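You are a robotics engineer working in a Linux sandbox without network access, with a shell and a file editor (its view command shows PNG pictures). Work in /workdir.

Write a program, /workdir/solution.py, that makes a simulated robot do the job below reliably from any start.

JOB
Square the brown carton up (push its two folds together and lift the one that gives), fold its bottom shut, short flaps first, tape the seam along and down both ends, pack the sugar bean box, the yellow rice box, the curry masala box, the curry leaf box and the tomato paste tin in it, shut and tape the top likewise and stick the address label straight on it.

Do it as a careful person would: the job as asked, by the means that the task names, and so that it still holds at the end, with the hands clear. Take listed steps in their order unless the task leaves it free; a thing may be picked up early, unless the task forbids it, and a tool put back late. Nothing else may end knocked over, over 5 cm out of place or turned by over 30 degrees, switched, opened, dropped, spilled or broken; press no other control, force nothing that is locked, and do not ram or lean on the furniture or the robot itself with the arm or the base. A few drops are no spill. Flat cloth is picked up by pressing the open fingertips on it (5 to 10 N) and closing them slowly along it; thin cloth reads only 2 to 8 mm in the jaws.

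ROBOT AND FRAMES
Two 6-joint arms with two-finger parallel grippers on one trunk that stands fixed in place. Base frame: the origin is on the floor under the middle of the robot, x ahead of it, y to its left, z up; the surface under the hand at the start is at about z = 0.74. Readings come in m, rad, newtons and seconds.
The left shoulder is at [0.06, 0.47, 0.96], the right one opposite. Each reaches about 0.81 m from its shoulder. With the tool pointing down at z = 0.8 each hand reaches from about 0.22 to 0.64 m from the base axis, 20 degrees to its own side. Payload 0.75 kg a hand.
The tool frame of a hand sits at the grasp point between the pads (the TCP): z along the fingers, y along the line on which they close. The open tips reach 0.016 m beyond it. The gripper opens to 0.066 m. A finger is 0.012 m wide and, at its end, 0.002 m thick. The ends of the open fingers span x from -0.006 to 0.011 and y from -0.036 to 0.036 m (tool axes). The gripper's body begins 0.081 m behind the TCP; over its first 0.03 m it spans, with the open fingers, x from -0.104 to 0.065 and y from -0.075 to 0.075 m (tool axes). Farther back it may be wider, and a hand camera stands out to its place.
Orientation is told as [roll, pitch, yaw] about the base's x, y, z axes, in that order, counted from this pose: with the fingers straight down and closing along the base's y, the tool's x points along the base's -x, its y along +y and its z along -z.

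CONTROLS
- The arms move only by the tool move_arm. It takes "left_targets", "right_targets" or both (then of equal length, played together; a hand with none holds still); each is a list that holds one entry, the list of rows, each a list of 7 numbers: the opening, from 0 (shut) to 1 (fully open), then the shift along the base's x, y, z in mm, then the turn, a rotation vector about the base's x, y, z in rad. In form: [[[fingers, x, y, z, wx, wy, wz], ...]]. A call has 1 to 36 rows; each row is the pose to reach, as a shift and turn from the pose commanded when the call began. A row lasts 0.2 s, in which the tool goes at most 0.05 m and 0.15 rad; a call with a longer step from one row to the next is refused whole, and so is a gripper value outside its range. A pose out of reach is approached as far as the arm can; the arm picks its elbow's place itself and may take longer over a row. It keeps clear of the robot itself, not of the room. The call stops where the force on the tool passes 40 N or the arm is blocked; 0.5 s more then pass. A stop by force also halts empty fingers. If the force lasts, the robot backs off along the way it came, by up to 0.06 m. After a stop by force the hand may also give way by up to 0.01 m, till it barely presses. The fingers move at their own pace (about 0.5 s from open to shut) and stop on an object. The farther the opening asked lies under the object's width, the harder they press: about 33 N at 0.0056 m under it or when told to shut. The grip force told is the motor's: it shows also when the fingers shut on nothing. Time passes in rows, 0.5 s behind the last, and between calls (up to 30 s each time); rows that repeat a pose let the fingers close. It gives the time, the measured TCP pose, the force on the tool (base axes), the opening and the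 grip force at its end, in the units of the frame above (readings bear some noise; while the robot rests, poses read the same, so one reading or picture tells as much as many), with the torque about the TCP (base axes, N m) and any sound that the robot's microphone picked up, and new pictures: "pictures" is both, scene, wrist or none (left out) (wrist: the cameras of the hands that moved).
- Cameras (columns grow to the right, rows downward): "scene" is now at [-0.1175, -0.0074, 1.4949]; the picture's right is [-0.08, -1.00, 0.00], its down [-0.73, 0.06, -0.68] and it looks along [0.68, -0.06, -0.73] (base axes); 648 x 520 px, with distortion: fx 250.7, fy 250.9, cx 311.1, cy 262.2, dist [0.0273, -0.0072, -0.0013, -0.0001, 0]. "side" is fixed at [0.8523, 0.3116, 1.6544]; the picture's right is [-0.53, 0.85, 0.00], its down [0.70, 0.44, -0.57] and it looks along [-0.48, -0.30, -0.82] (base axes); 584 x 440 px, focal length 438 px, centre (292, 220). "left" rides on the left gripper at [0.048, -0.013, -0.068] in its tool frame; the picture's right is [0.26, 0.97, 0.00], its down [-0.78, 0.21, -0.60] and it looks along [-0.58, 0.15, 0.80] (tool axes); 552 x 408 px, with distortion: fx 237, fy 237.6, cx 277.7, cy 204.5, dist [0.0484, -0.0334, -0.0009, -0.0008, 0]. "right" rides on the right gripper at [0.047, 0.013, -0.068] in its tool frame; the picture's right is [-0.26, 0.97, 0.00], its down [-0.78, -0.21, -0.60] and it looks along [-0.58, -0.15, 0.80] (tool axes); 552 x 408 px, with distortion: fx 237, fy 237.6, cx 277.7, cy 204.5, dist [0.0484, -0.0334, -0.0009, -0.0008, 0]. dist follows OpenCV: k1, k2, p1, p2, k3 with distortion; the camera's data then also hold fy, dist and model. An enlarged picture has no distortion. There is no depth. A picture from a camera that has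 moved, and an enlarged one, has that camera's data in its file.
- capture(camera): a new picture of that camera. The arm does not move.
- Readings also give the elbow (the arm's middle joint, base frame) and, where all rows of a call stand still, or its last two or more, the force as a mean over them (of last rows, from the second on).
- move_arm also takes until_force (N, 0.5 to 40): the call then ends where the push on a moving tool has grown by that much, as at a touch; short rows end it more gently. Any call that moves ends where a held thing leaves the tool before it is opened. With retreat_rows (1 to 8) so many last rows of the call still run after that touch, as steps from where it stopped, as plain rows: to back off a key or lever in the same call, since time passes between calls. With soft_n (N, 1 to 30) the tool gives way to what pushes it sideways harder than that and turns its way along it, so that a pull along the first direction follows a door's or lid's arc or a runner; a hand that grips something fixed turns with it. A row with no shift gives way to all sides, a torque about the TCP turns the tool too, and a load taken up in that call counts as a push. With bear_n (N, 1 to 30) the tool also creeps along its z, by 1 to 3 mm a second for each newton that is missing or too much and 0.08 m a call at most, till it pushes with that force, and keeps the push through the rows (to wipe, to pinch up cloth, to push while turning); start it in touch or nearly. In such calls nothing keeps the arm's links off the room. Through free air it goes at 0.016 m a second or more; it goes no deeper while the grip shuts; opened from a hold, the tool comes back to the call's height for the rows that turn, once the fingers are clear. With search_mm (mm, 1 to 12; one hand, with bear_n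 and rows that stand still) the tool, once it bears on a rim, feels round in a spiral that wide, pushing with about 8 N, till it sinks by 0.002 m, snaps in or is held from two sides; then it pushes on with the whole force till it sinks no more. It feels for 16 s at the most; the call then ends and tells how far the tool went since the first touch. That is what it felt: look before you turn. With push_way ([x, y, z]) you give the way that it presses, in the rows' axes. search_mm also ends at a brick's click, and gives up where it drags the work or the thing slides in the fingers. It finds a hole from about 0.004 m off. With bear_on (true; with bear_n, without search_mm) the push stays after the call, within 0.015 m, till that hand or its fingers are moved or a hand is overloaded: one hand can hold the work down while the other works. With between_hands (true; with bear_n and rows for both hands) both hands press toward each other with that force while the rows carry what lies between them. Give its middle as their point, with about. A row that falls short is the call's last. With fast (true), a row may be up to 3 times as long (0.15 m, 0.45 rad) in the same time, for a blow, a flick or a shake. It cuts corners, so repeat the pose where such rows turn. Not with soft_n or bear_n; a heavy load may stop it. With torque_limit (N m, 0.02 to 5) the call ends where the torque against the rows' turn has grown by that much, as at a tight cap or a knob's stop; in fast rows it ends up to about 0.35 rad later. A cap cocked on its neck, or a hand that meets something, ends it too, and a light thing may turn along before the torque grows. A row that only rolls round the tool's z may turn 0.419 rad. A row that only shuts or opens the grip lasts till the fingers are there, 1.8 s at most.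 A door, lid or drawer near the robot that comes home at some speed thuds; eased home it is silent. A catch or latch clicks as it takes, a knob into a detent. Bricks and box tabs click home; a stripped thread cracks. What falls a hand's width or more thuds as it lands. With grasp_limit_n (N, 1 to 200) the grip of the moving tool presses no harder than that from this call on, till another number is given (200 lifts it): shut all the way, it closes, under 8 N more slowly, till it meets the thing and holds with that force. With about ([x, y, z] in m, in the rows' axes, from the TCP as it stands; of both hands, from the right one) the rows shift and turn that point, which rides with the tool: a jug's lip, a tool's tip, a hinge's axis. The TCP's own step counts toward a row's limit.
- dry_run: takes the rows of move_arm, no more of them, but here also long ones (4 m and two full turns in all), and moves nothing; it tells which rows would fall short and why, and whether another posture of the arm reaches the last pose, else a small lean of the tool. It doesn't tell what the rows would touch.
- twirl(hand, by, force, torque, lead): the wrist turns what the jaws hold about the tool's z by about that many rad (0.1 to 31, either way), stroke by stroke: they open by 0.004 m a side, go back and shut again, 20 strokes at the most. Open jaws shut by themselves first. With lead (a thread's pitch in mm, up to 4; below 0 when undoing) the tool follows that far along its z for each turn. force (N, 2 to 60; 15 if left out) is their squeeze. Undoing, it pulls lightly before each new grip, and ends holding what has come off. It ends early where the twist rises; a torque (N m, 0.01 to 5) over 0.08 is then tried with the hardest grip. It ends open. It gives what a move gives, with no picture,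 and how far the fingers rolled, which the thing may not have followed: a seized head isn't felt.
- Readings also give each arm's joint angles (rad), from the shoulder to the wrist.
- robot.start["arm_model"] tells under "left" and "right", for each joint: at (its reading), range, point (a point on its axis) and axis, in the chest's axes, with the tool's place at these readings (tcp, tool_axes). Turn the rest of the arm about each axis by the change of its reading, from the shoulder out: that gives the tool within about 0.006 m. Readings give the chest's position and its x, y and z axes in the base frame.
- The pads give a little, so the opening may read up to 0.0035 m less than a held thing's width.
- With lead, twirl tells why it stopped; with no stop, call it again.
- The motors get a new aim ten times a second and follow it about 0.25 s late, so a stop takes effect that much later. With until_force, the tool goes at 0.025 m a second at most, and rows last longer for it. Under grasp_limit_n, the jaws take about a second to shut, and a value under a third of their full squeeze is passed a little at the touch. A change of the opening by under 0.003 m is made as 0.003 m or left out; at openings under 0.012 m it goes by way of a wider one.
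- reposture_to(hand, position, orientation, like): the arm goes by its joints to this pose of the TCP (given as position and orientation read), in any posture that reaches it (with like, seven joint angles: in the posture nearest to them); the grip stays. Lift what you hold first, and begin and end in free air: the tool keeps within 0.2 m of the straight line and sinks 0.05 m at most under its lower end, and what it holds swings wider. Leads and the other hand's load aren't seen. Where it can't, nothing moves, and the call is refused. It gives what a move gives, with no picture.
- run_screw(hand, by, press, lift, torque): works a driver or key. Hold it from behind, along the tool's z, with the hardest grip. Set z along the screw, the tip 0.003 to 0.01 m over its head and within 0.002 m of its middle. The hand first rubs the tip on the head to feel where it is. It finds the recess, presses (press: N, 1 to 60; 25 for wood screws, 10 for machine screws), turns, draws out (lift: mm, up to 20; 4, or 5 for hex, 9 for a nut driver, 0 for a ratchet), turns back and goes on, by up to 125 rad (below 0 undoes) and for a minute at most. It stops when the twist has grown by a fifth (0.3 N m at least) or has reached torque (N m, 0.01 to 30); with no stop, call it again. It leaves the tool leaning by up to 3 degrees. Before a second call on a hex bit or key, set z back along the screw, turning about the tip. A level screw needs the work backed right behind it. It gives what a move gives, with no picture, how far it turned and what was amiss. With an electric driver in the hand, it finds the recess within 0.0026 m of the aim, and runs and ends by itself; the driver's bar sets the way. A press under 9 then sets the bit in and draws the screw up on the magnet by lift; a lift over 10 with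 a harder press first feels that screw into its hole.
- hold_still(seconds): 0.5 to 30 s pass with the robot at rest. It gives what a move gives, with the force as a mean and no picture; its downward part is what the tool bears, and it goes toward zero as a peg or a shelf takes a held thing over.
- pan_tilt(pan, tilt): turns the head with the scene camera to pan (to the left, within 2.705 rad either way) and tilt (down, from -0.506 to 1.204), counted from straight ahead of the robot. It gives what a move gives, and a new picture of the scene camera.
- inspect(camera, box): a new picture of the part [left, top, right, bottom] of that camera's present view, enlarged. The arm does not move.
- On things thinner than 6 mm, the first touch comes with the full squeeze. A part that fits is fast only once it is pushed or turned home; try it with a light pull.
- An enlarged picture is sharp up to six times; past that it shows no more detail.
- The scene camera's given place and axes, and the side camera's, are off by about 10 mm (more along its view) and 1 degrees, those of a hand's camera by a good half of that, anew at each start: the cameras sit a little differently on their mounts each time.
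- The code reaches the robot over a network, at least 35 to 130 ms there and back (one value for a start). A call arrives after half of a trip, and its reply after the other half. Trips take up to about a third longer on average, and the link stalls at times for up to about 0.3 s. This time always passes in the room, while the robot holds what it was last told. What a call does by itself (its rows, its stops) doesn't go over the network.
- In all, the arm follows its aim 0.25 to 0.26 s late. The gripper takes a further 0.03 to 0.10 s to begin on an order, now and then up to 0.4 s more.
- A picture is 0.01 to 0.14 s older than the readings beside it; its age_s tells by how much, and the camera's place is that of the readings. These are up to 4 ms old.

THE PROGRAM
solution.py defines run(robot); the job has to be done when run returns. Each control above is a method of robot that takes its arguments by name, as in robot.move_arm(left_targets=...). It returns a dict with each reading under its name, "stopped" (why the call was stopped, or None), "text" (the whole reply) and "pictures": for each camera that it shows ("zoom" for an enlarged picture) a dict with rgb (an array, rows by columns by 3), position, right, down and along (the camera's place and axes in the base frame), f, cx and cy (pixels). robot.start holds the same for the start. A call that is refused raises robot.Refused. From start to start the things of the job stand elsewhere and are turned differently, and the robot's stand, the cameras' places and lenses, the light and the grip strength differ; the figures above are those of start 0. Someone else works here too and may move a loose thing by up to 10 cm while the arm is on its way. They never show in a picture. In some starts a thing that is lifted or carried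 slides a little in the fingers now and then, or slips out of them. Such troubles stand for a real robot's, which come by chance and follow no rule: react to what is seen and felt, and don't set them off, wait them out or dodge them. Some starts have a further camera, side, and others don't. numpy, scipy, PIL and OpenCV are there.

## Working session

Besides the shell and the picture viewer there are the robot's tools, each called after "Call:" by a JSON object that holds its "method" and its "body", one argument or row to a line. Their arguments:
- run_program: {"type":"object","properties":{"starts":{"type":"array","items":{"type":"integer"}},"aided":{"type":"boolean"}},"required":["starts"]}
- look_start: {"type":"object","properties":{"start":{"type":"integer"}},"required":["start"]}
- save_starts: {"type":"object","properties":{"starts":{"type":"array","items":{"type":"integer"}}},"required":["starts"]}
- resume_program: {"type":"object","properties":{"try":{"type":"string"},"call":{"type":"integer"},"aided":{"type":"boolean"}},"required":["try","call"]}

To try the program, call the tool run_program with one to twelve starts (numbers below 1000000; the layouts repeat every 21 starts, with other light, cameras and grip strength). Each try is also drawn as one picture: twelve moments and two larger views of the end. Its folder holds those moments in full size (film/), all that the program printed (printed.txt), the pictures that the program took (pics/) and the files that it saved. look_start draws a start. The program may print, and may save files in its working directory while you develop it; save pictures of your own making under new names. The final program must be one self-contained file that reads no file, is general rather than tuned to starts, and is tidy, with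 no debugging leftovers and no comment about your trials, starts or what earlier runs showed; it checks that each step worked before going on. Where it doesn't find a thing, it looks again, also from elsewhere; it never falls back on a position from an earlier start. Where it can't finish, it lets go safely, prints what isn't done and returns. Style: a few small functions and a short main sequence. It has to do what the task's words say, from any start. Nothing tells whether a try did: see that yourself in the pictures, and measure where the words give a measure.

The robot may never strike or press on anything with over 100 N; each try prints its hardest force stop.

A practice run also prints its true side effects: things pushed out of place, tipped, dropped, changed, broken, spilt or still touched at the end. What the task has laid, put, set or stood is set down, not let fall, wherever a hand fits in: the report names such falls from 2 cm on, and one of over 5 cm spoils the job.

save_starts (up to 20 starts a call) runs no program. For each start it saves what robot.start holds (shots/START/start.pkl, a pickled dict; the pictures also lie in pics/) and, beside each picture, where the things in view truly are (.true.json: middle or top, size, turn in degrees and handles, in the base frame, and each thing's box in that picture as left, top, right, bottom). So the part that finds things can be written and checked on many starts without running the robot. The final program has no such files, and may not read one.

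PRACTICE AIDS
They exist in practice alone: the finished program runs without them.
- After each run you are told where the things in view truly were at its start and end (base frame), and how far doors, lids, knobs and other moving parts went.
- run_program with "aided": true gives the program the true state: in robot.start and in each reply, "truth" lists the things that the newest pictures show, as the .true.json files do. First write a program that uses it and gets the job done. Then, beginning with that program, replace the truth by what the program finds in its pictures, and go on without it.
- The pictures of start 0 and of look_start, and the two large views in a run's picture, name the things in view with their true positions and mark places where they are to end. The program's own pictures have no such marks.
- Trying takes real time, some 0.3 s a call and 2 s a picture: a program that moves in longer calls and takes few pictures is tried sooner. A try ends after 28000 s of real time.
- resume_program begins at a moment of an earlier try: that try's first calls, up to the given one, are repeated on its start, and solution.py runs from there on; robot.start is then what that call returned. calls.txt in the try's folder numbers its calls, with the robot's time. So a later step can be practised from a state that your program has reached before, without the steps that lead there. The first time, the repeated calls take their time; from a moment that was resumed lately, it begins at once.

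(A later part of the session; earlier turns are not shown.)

```bash
cd /workdir && cat src/d_erect.py src/f_turn.py src/i_main.py src/z_dbg.py; cat b.sh l.sh tmp/s.py
```

```text
# ---------------------------------------------------------------- squaring up

TWIST = 70
WORKING_YAW = np.radians(90 + TWIST)


def nail(arm, at, u, lean=16):
    """The pose that sets the edge of the shut fingertips against a fold of the lying carton."""
    n = np.cross(Z, u)
    return by_tip(at, facing(rot(n, arm.side * lean) @ -Z, n, arm.side * u), 0.011)


def nail_of(p, R):
    return p + R @ vec(0.011, 0, TIP)


def reach_folds(job):
    """Set the fingertips on the table beside the two folds of the flat carton."""
    rig = job.rig
    pose = job.carton = locate_flat(job.eyes)[0]
    u = heading(pose[2])

    def beside(arm, *places):
        return [nail(arm, on_table([vec(arm.side * (0.205 + out), -0.02, up)], pose)[0], u) for out, up in places]

    for arm in rig.arms:
        rig.reach(arm, beside(arm, (-0.03, 0.06), (0, 0)), 0, height=0.95)
    if moved(pose, locate_flat(job.eyes)[0], 0.2) > 0.005:
        raise Failed('the carton has been moved')
    rig.move({rig.left: beside(rig.left, (-0.03, 0.017), (0.024, 0.017), (0.009, 0.014)),
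              rig.right: beside(rig.right, (0.009, 0.06), (0.009, 0.03), (0.009, 0.012))}, speed=0.06)
    rig.move({arm: beside(arm, (0.009, 0)) for arm in rig.arms}, speed=0.03)
    rig.show('down')  #D


def push_folds(rig, u, push, higher):
    """Press the folds together, each just where its two layers meet: the left hand stands and the right one pushes."""
    left, right = rig.arms
    goal = {left: left.p + 0.0013 * Z + 0.005 * u, right: right.p + (0.0066 + higher) * Z}
    rig.move({arm: [(goal[arm] + 0.002 * Z,), (goal[arm],)] for arm in rig.arms}, speed=0.03)
    rig.settle(*rig.arms, within=0.0007)
    for _ in range(14):
        log(round(left.lag(u), 4), round(right.lag(-u), 4), [float(round(a.p[2] - goal[a][2], 4)) for a in rig.arms], left.force, right.force)  #D
        missing = push - right.lag(-u)
        if missing < 0.001:
            return
        rig.move({left: [(left.aim_p + goal[left] - left.p,)],
                  right: [(right.aim_p - min(missing + 0.001, 0.006) * u + (goal[right] - right.p) * Z,)]}, speed=0.03)
    raise Failed('the fingers slid over the folds')


def raise_fold(rig, u):
    """Lift the right fold and bend the walls past square, so that they spring back to it."""
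    left, right = rig.arms
    stop, fold = nail_of(left.aim_p, left.aim_R), nail_of(right.p, right.R)
    back, push, span = left.lag(u), right.lag(-u), norm(left.p - right.p)

    def slope(degrees):
        return u * np.cos(np.radians(degrees)) + Z * np.sin(np.radians(degrees))

    def pushing(d):
        slide = np.interp(d, (25, 85), (0, 0.05)) * u
        ease = np.interp(d, (15, 40), (0, 1)) * ((0.003 - back) * u + 0.001 * Z) + np.interp(d, (30, 85), (0, 0.02)) * slope(d)
        press = np.interp(d, (15, 40, 70, 85, 135), (push, 0.005, 0.006, 0.009, 0.008))
        corner = WIDTH * (slope(d) - slope(2)) - press * slope(np.interp(d, (0, 60, 85, 135), (0, 30, 75, 120)))
        return {left: nail(left, stop + slide + ease, u, np.interp(d, (15, 85), (16, 33))), right: nail(right, fold + slide + corner, u)}

    def bend(arms, angles, speed=0.06):
        rig.move({arm: [pushing(d)[arm] for d in angles] for arm in arms}, speed=speed, spin=0.4)

    bend(rig.arms, (6, 10, 15, 22), speed=0.02)
    rig.show(f'22: {span - norm(left.p - right.p):.4f}'); rig.snap(); rig.ang()  #D
    if not 0.003 < span - norm(left.p - right.p) < 0.014:
        bend(rig.arms, (12, 4))
        rig.move({arm: [(arm.aim_p + (push + 0.004) * arm.side * u,)] for arm in rig.arms}, speed=0.05)
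        raise Failed('the carton did not open')
    bend(rig.arms, np.linspace(30, 87, 8))
    rig.show('87'); rig.snap(); rig.ang()  #D
    rig.shift(left, 0.08 * Z - 0.09 * u)
    rig.park(left)
    bend([right], np.linspace(94, 135, 6))
    rig.show('135', right); rig.snap(); rig.ang()  #D
    rig.call('hold_still', seconds=12)
    bend([right], np.linspace(128, 100, 4))
    rig.shift(right, 0.06 * Z + 0.03 * u, speed=0.08)
    rig.park(right)


def square_up(job):
    pushes = iter(((0.018, 0), (0.021, 0.0015), (0.021, -0.0015), (0.021, 0), (0.023, 0.001)))

    def attempt():
        reach_folds(job)
        push_folds(job.rig, heading(job.carton[2]), *next(pushes))
        raise_fold(job.rig, heading(job.carton[2]))

    job.rig.retry(attempt, tries=5)
    if abs(job.see(tube, 90, near=job.carton - 0.04 * heading(job.carton[2]))[0] - 90) > 15:
        raise Failed('the carton did not stay square')


def let_go(rig, arm):
    """Open the fingers and draw them up off a flap."""
    rig.go(arm, grip=0.5, hold=2)
    rig.go(arm, arm.aim_p + 0.06 * Z, tool(-Z, arm.aim_R[:, 1]), speed=0.08)
    rig.park(arm)


def stand_up(job):
    """Pinch the short bottom flaps of the lying carton, stand it on its top flaps and turn it to the working place."""
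    rig, (left, right) = job.rig, job.rig.arms
    job.see(tube, 90)
    centre, yaw = vec(*job.carton[:2], TABLE), job.carton[2]
    u, n = heading(yaw), heading(yaw + np.pi / 2)
    stand = vec(np.clip(centre[0] - 0.07, 0.285, 0.345), SPOT[1] + 0.02, TABLE)

    def carried(arm, share, clear, twist=0):
        Q = rot(Z, (-90 - np.degrees(yaw)) * share + twist) @ rot(u, -90 * share)
        middle = centre + (stand - centre) * share + (SPOT - stand) * twist / TWIST
        up = clear + 0.136 * np.sin(share * np.pi / 2) + 0.0885 * np.cos(share * np.pi / 2)
        return middle + up * Z + Q @ (arm.side * u * (LENGTH + CARD) / 2 - 0.114 * n + height * Z), Q @ R

    for pitch, height in ((33, 0.035), (26, 0.035), (20, 0.03), (14, 0.025), (8, 0.02)):
        R = facing(rot(u, -pitch) @ n, u)
        steps = [(0, 0)] + [(share, 0.055 - 0.04 * share) for share in np.linspace(0, 1, 7)] + [(1, 0)]
        way = {arm: [(carried(arm, 0, 0)[0] - 0.06 * R[:, 2], R)] + [carried(arm, *step) for step in steps] for arm in rig.arms}
        twist = [carried(left, 1, 0, degrees) for degrees in np.linspace(0, TWIST, 10)]
        if min(left.posture(way[left] + twist)[1], right.posture(way[right])[1]) > 0.1:
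            break
    log('pitch', pitch, round(left.posture(way[left] + twist)[1], 2), round(right.posture(way[right])[1], 2))  #D
    rig.reach(left, way[left] + twist, 0.6)
    rig.reach(right, way[right], 0.6)
    rig.pinch({arm: way[arm][1:2] for arm in rig.arms}, CARD)
    rig.move({arm: way[arm][2:] for arm in rig.arms}, speed=0.1, spin=0.5)
    rig.show('stood')  #D
    let_go(rig, right)
    rig.move({left: twist}, speed=0.1, spin=0.5)
    let_go(rig, left)
    job.carton = vec(*SPOT[:2], WORKING_YAW)


# ---------------------------------------------------------------- folding

RIMS = {upturned: 0.186, closing: 0.1025}


class Flap:
    """A flap of the standing carton: a point of its hinge, the outward way, and the tool's axes for each of its angles."""

    def __init__(self, hinge, out, axes, rest=0):
        self.hinge, self.out, self.axes, self.rest = hinge, out, axes, rest

    def pose(self, degrees, off=0.005):
        c, s, r = *heading(np.radians(degrees))[:2], np.interp(degrees, (55, 100), (0.07, 0.045))
        return by_tip(self.hinge + r * (c * Z - s * self.out) + off * (c * self.out + s * Z), self.axes(degrees), 0)

    def arc(self, first, last, count):
        return [self.pose(degrees) for degrees in np.linspace(first, last, count)]


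def fold(rig, flaps, angle, seconds=0):
    """Fold flaps in, each with the shut fingers of one hand, and hold them."""
    ways = {arm: [flap.pose(flap.rest, 0.03)] + flap.arc(flap.rest, angle, 12) for arm, flap in flaps.items()}
    for arm, way in ways.items():
        rig.reach(arm, way, 0, height=flaps[arm].hinge[2] + 0.13)
    rig.move(ways, speed=0.08)
    rig.snap(); rig.ang('held'); rig.show('', *flaps)  #D
    if seconds:
        rig.call('hold_still', seconds=seconds)


def release(rig, flaps, angle):
    rig.move({arm: flap.arc(angle, 30, 6) + [(flap.pose(0)[0] + 0.04 * Z,)] for arm, flap in flaps.items()}, speed=0.1)


def far_flap(box, across=0.0):
    def axes(angle):
        lean = np.interp(angle, (0, 45, 90), (0.2, 0.33, 0.25)) * box.m - np.interp(angle, (0, 15, 45), (0.35, 0.3, 0)) * box.w
        return facing(-Z - lean, box.w, -box.m)

    return Flap(box.at(-LENGTH / 2, across, -0.004), -box.m, axes)


def long_flap(box, arm, along=0.0, rest=0):
    out = -arm.side * box.w
    return Flap(box.at(along) + WIDTH / 2 * out, out, lambda _: facing(-Z - 0.8 * out, box.m, out), rest)


def fold_short(job):
    """Bend both short bottom flaps far in, so that they spring back to level."""
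    rig = job.rig
    job.see(upturned, (0, 0), (70, 0))
    box = Box(job.carton, RIMS[upturned])
    near = Flap(box.at(LENGTH / 2, 0, -0.004), box.m,
                lambda angle: facing(-Z - np.interp(angle, (60, 130), (0.5, 0.1)) * box.m, box.w, box.m))
    flaps = {rig.left: near, rig.right: far_flap(box)}
    fold(rig, flaps, 162, 8)
    release(rig, flaps, 162)
    rig.park()
    if job.see(upturned, (95, 0), (45, 0))[0] < 75:
        raise Failed('the short flaps sprang back')


def hold_shut(rig, box):
    """Press both long flaps down near the near end, with one open finger of the left hand on each."""
    p, R = by_tip(box.at(0.08), facing(-Z - 0.3 * box.m, box.w, box.m), 0)
    rig.reach(rig.left, [(p + 0.08 * Z, R), (p, R)], 1.0, height=p[2] + 0.09)
    rig.go(rig.left, p - 0.014 * Z, speed=0.05)
    rig.show('hold', rig.left)  #D
    if not 0.008 < rig.left.lag(-Z) < 0.024:
        raise Failed('the long flaps did not come to lie flat')


def fold_long(job, shape):
    """Crease both long flaps down over the short ones, and hold them shut."""
    rig = job.rig
    job.see(shape, (95, 0), (95, 55))
    flaps = {arm: long_flap(Box(job.carton, RIMS[shape]), arm) for arm in rig.arms}
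    fold(rig, flaps, 93, 8)
    release(rig, flaps, 93)
    rig.park()
    if job.see(shape, (95, 55), (95, 15))[1] < 35:
        raise Failed('the long flaps sprang back')
    hold_shut(rig, Box(job.carton, RIMS[shape]))


def fold_top(job):
    """Shut the packed carton. The goods leave only the far flap room to be bent far in, so one hand always holds."""
    rig, (left, right) = job.rig, job.rig.arms
    splay = job.see(opened, (-35, -35))[::-1]
    box = Box(job.carton, RIMS[closing])
    far = far_flap(box, 0.015)
    near = Flap(box.at(LENGTH / 2, 0.028, -0.004), box.m,
                lambda angle: facing(-Z - np.interp(angle, (40, 90), (0.5, 0.2)) * box.m - 0.18 * box.w, box.m, -box.w))
    flaps = {arm: long_flap(box, arm, -0.02, rest) for arm, rest in zip(rig.arms, splay)}
    fold(rig, {left: near, right: far}, 95)
    rig.shift(left, -0.024 * Z, speed=0.04)
    rig.move({right: far.arc(105, 162, 6)}, speed=0.08)
    rig.snap(); rig.ang('far'); rig.show()  #D
    rig.call('hold_still', seconds=8)
    release(rig, {right: far}, 162)
    fold(rig, {right: flaps[right]}, 93)
    rig.shift(right, -0.014 * Z, speed=0.04)
    rig.snap(); rig.ang('right'); rig.show()  #D
    rig.shift(left, 0.12 * Z, speed=0.1)
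    fold(rig, {left: flaps[left]}, 96, 8)
    release(rig, {left: flaps[left]}, 96)
    hold_shut(rig, box)
    rig.snap(); rig.ang('shut')  #D
    rig.shift(right, 0.08 * Z - 0.06 * box.w, speed=0.1)
    rig.park(right)


# ---------------------------------------------------------------- turning over

END_POSE = vec(0.405, -0.035, np.radians(170))
PACKING_POSE = vec(0.39, -0.034, WORKING_YAW)


def tip_on_end(job):
    """Hold the upturned carton between the fingertips by its long walls and roll it onto its far end."""
    rig = job.rig
    job.see(upturned, (90, 90))
    box, press = Box(job.carton, 0), 0.0

    def holding(arm, degrees, clear, gap=0.0):
        t, (x, y, yaw) = np.radians(degrees), box.pose + (END_POSE - box.pose) * degrees / 90
        Q = about_z(yaw - box.pose[2]) @ rot(box.w, degrees)
        middle = vec(x, y, TABLE + clear + 0.136 * np.cos(t) + 0.1235 * np.sin(t))
        tip = middle + Q @ (0.03 * box.m + 0.015 * Z - arm.side * (WIDTH / 2 + CARD + gap - press) * box.w)
        return by_tip(tip, Q @ facing(arm.side * box.w, box.m))

    def carry(*steps, **options):
        """Move both hands; gives how hard they then squeeze."""
        rig.move({arm: [holding(arm, *step) for step in steps] for arm in rig.arms}, **options)
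        log('squeeze', round(press, 4), [round(float(arm.lag(arm.side * box.w)), 4) for arm in rig.arms], rig.left.force, rig.right.force)  #D
        return np.mean([arm.lag(arm.side * box.w) for arm in rig.arms])

    steps = [(0, 0.01)] + [(degrees, 0.012) for degrees in range(10, 91, 10)] + [(90, 0)]
    for arm in rig.arms:
        rig.reach(arm, [holding(arm, *step) for step in [(0, 0.03, 0.03), (0, 0)] + steps], 1.0, height=1.02)
    carry((0, 0, 0.012), speed=0.05, free=True)
    rig.settle(*rig.arms)
    while (squeeze := carry((0, 0), speed=0.03)) < 0.008:
        press += min(0.0095 - squeeze, 0.006)
        if press > 0.025:
            raise Failed('the carton is not between the hands')
    for part in (steps[:4], steps[4:7], steps[7:]):
        press += np.clip(0.009 - carry(*part, speed=0.1, spin=0.5), -0.002, 0.003)
        rig.snap(); rig.ang()  #D
    carry((90, 0, press + 0.025), (90, 0.1, press + 0.04), speed=0.08)
    rig.park()
    job.carton = END_POSE


def set_upright(job):
    """Pinch the long top flaps of the carton that stands on end, roll it onto its bottom and bend those flaps outwards."""
    rig = job.rig
    job.see(on_end)
    box = Box(job.carton, 0)

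    def holding(arm, degrees, clear, splay):
        t, (x, y, yaw) = np.radians(degrees), box.pose + (PACKING_POSE - box.pose) * degrees / 90
        Q, out = about_z(yaw - box.pose[2]) @ rot(box.w, degrees), rot(Z, arm.side * splay)
        middle = vec(x, y, TABLE + clear + 0.1235 * np.cos(t) + 0.055 * np.sin(t))
        hinge = 0.0512 * box.m - arm.side * (WIDTH + CARD) / 2 * box.w + 0.028 * Z
        return middle + Q @ (hinge + out @ (0.063 * box.m)), Q @ out @ facing(-box.m - 0.22 * Z, box.w)

    def carry(steps, speed=0.08):
        rig.move({arm: [holding(arm, *step) for step in steps] for arm in rig.arms}, speed=speed, spin=0.5)
        rig.snap(); rig.ang(); rig.show()  #D

    rolling = [(degrees, 0.01, min(8 + degrees / 3, 28)) for degrees in range(0, 91, 15)] + [(90, 0, 28)]
    splaying = [(90, 0, splay) for splay in np.linspace(37, 65, 4)]
    for arm in rig.arms:
        p, R = holding(arm, 0, 0, 0)
        rig.reach(arm, [(p - 0.05 * R[:, 2], R), (p, R)] + [holding(arm, *step) for step in rolling + splaying], 0.6)
    rig.pinch({arm: [holding(arm, 0, 0, 0)] for arm in rig.arms}, CARD)
    carry(rolling, speed=0.1)
    carry(splaying)
    rig.call('hold_still', seconds=8)
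    carry([(90, 0, 50), (90, 0, 35)])
    rig.move({arm: [(None, None, 0.5)] * 3 + [(arm.aim_p - 0.06 * arm.aim_R[:, 2],)] for arm in rig.arms}, speed=0.08)
    rig.park()
    job.carton = PACKING_POSE


# ---------------------------------------------------------------- the job

STEPS = (('finding the things', take_stock, 2),
         ('squaring the carton up', square_up, 1),
         ('standing it up', stand_up, 3),
         ('folding the short bottom flaps', fold_short, 3),
         ('shutting and taping the bottom', lambda job: tape_shut(job, upturned), 3),
         ('tipping the carton on end', tip_on_end, 3),
         ('setting it upright', set_upright, 3),
         ('packing the goods', pack, 1),
         ('shutting the top', fold_top, 2),
         ('taping the top', lambda job: tape_shut(job, closing), 3),
         ('sticking the label on', stick_label, 1))


def run(robot):
    job = Job(robot)
    for done, (_, step, tries) in enumerate(STEPS):
        try:
            job.rig.retry(lambda: step(job), tries=tries)
        except Failed as trouble:
            with contextlib.suppress(Failed, robot.Refused):
                job.rig.withdraw()
            print(f'Stopped: {trouble}. Not done:', ', '.join(name for name, _, _ in STEPS[done:]))
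            return
    print('The carton is packed, taped and labelled.')


# ---- development helpers
import pickle, os, traceback, time
np.set_printoptions(precision=4, suppress=True, linewidth=200)
_log=open('log.txt','w',buffering=1); DBG={}; CUR=[None]
def log(*a): print(*a,file=_log)
Rig0=Rig
class Rig(Rig0):
    n=0; t=0
    def note(s,r):
        s.last=r; s.t=r.get('t',s.t); CUR[0]=s
        if r.get('stopped'): log(f'[{s.n}]  STOP',r['stopped'][:130])
        extra=[l for l in r['text'].split('\n') if not l.startswith(('left_','right_','t:','chest','head','left joints','right joints','stop')) and 'times; it' not in l and l and l!='taken' and not re.fullmatch(r'heard: rip(, rip)*',l)]
        if extra and s.n: log(f'[{s.n}]  text:',str(extra).replace('out of reach, approached as far as the arm can','')[:200])
        return Rig0.note(s,r)
    def call(s,name,**kw):
        s.n+=1
        try: return Rig0.call(s,name,**kw)
        except s.robot.Refused as e: s.n-=1; log(f'[{s.n}] REFUSED',name,str(e)[:150]); raise
    def trouble(s,e): log(f'[{s.n}] TROUBLE',str(e)[:110],*[f'{t.name}:{t.lineno}' for t in traceback.extract_tb(e.__traceback__)[1:] if t.name not in('<lambda>','retry','move','play','go')]); s.show(); s.call('capture',camera='scene'); s.ang()
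    def show(s,tag='',*hs):
        for h in hs or s.arms:
            log(f'[{s.n}] {tag} {h.name[0]} p{np.round(h.p,3)} dp{np.round((h.p-h.aim_p)*1000).astype(int)} dR{np.round(np.degrees(rotvec(h.R@h.aim_R.T)),1)} f{np.round(h.force).astype(int)} w{h.width} q{np.round(h.q,1)}')
    def snap(s,cam='scene'):
        if SNAP: return s.call('capture',camera=cam)
    def ang(s,tag=''):
        sh=lambda n:''.join(w[0] if w!='back' else 'k' for w in n.split()[2:])
        if s.last.get('truth'): log(f'[{s.n}]',tag,' '.join(sorted(f"{sh(t['name'])}={t['now']:.0f}" for t in s.last.get('truth',[]) if 'now' in t)),*[(t['centre'],t['yaw'],t['tilt']) for t in s.last.get('truth',[]) if t['name']=='brown carton'])
    def truth(s,name): return next((t for t in s.last.get('truth') or [] if name in t['name']),None)
    def thing(s,name):
        t=s.truth(name)
        if t: log(f'[{s.n}]',name,[t.get(k) for k in ('centre','yaw','tilt')])
    def keep(s,view,tag,**kw):
        d={k:v for k,v in view.__dict__.items() if k not in('hue','saturation','value')}; d['rgb']=np.uint8(d['rgb'].round())
        pickle.dump(dict(view=d,white=JOB[0].eyes.white,truth=s.last.get('truth'),**kw),open(f'v{s.n:03d}_{tag}.pkl','wb'))
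JOB=[None]; THINGS={t.name:t for t in (*GOODS,HANDLE,LABEL)}
def save(job,done):
    class P(pickle.Pickler):
        def persistent_id(s,o):
            if o is job.rig.robot: return ('robot',)
            if o is job.rig.last or isinstance(o,np.ndarray) and o.size>1e5: return ('none',)
            if isinstance(o,Thing): return ('thing',o.name)
            if isinstance(o,type) and globals().get(o.__name__) is o: return ('cls',o.__name__)
    with open(f'ck{job.rig.n}.pkl','wb') as f: P(f).dump((job,done))
    log('checkpoint',job.rig.n,STEPS[done][0],round(job.rig.t),f'cpu {time.process_time():.0f}')
def load(robot,ck):
    class U(pickle.Unpickler):
        def persistent_load(s,i): return robot if i[0]=='robot' else None if i[0]=='none' else THINGS[i[1]] if i[0]=='thing' else globals()[i[1]]
    job,done=U(open('/workdir/runs/'+ck+'.pkl','rb')).load(); job.rig.note(robot.start); return job,done
def draw(v,name,parts=None,mask=None):
    im=np.clip(v.rgb*1.2,0,255).astype(np.uint8)[...,::-1].copy()
    if mask is not None: cv2.drawContours(im,cv2.findContours(np.uint8(mask),cv2.RETR_LIST,cv2.CHAIN_APPROX_NONE)[0],-1,(0,255,0),1)
    if parts is not None:
        for p in v.project(outline(v,parts)[0]@np.concatenate(parts)): cv2.circle(im,tuple(int(a) for a in p),1,(255,0,255),-1)
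    cv2.imwrite(f'{name}{CUR[0].n:03d}.png',im)
def unfold(v,box,W=.0005):
    a=np.arange(-.09,.09,W); ims=[]
    for kind,r in (('top',np.arange(-.122,.122,W)),('near',np.arange(0,-.1,-W))):
        A,B=np.meshgrid(a,r)
        P=box.top-A[...,None]*box.w+(B[...,None]*box.m+.0025*Z if kind=='top' else (B[...,None]+.0025)*Z+.122*box.m)
        im=np.clip(sample(v.rgb,v.project(P))*1.5,0,255).astype(np.uint8)[...,::-1].copy()
        for k in range(0,len(r),int(round(.01/W))): im[k,:8]=255
        im[0]=(0,255,0); ims.append(im)
    return np.vstack(ims)
def dbg_fit(view,shape,x,score,start):
    draw(view,'fit',shape(x)); CUR[0].keep(view,'box',x=x,shape=shape.__name__); log('see',shape.__name__,x[:2].round(4),np.degrees(x[2:]).round(1),round(score,2),start if any(start) else '')
def dbg_gun(g,view,parts,held,x,support):
    draw(view,'gun',parts); a=g.arm; g.rig.keep(view,'gun',p=a.p,R=a.R,origin=g.origin,axes=g.axes); log('gun',(x[:3]*1000).round(1),np.degrees(x[3:]).round(1),round(support,2))
def dbg_roll(gun,box,pt):
    B=np.array([box.m,box.w,Z]); r=gun.arm
    log(' ',gun.rig.n,pt,(B@(r.p+r.R@(gun.origin+gun.axes@ROLLER)-box.at(pt[0]-.122,0,pt[1]+.0025))*1000).round(),(B@r.force).round(),'r'*gun.rig.last['text'].count('rip'+'')if 0 else 'r'*' '.join(re.findall('heard.*',gun.rig.last['text'])).count('rip'))
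def dbg_tape(job,shape):
    box=Box(job.carton,RIMS[shape]); v=job.eyes.scene(box.top,.2); job.rig.keep(v,'tape',x=job.carton,rim=RIMS[shape]); cv2.imwrite(f'tape{job.rig.n:03d}.png',unfold(v,box))
def dbg_held(rig,arm,thing,held=None):
    if held is not None: DBG['held']=held.mean(0)
    if SNAP and rig.robot.start.get('truth'):
        v=JOB[0].eyes.hand(arm); rig.keep(v,'held',name=thing.name,p=arm.p,R=arm.R,held=DBG['held']); t=rig.truth(thing.name)
        if t: log('   in hand',(((vec(*t['centre'])-arm.p)@arm.R-DBG['held'])*1000).round(),t['yaw'],t['tilt'],arm.width)
def dbg_packed(job):
    rig=job.rig; rig.call('capture',camera='scene'); box=Box(job.carton,FLOOR)
    log(*[(t['name'][:12],((vec(*t['centre'])-box.top)@np.c_[box.m,box.w,Z]).round(3),t['yaw'],t['tilt']) for t in rig.last.get('truth') or [] if t['name'] in [g.name for g in GOODS]])
def dbg_label(job,box,pose):
    log('label at',None if pose is None else (((vec(*pose[:2],0)-box.top)@np.c_[box.m,box.w]).round(4),round(np.degrees(wrap(pose[2]-box.pose[2],np.pi)),1)),round(getattr(LABEL,'dbg',0),2)); job.rig.thing('label'); dbg_tape(job,closing)
def go(robot,ck=None,until=99):
    if isinstance(ck,dict): ck=min(ck,key=lambda k:abs(ck[k]-robot.start['t']))
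    job,done=load(robot,ck) if ck else (Job(robot),-1); JOB[0]=job
    for k,(name,step,tries) in enumerate(STEPS):
        if done<k<=until:
            try: job.rig.retry(lambda:step(job),tries=tries)
            except Failed as e:
                log('FAILED',name,e); print('FAILED',name,e); return job
            save(job,k)
    log('DONE'); return job
#!/bin/bash
# b.sh [ck|None] [until] [snap]   dev build
cd /workdir; ck=${1:-None}; [ $ck != None ] && ck="'$ck'"
(cat src/[a-z]_*.py; printf "SNAP=${3:-1}\ndef run(robot): go(robot,$ck,${2:-99})\n") > solution.py && python3 -m py_compile solution.py
#!/bin/bash
# l.sh [width] [count]
for d in $(ls -d /workdir/runs/* | tail -${2:-1}); do echo $(basename $d) $(date +%H:%M); cut -c1-${1:-170} $d/log.txt; done
# offline prelude for the src build
import json,sys,glob,pickle,os
src=''.join(open(f).read() for f in sorted(glob.glob('/workdir/src/[a-y]_*.py')))
exec('\n'.join(l for l in src.split('\n') if not l.endswith('#D')))
np.set_printoptions(precision=3,suppress=True,linewidth=200)
def loadv(f,cam=None):
    d=pickle.load(open(f,'rb')); v=View.__new__(View); v.__dict__.update(d['view']); v.rgb=np.float32(v.rgb)
    cam=cam or 'scene'; d['v']=v.balance(d['white'][cam]); return d
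def picview(f):
    c=json.load(open(f[:-4]+'.json')); c=c.get('camera',c) if isinstance(c.get('camera'),dict) else c
    return View(dict(c,rgb=cv2.imread(f)[...,::-1]))
def bgr(v,g=1.2): return np.clip(v.rgb*g,0,255).astype(np.uint8)[...,::-1].copy()
def dots(im,v,parts,col=(255,0,255)):
    for p in v.project(outline(v,parts)[0]@np.concatenate(parts)): cv2.circle(im,tuple(int(a) for a in p),1,col,-1)
    return im
def tile(ims,cols,W=420,names=None):
    H=int(W*.8); out=[]
    for i,im in enumerate(ims):
        k=min(W/im.shape[1],H/im.shape[0]); im=cv2.resize(im,None,fx=k,fy=k,interpolation=cv2.INTER_AREA); c=np.zeros((H,W,3),np.uint8); c[:im.shape[0],:im.shape[1]]=im[:H,:W]
        if names: cv2.putText(c,str(names[i]),(3,14),0,.45,(0,255,255),1)
        out.append(c)
    while len(out)%cols: out.append(out[0]*0)
    cv2.imwrite('/workdir/tmp/m.png',np.vstack([np.hstack(out[i:i+cols]) for i in range(0,len(out),cols)]))
def truth(n):
    T={t['name']:t for f in glob.glob(f'/workdir/shots/{n}/pics/*.true.json') for t in json.load(open(f))['things']}
    t=T['brown carton back wall']; a=unit(t['axis']); yaw=np.arctan2(a[0],-a[1]); yaw=wrap(yaw+np.pi/2,np.pi)-np.pi/2; u=heading(yaw)
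    T['flat']=np.r_[vec(*t['centre'][:2])-.085*u[:2],yaw]
    return T
def fake_arm(side,q=None):
    a=Arm('right' if side>0 else 'left',side); a.q=joints_for(side,PARKED*[1,side,1],DOWN) if q is None else q; a.aim_at(a.q); a.p,a.R=a.aim_p,a.aim_R; return a
def fake_gun():
    g=Gun.__new__(Gun); g.arm=fake_arm(1); g.axes=tool(rot(Y,-44)@-Z,-Y).T; g.origin=g.axes@vec(-.04,0,.006); g.origin,g.axes=rot(Y,-5)@g.origin,rot(Y,-5)@g.axes; return g
```

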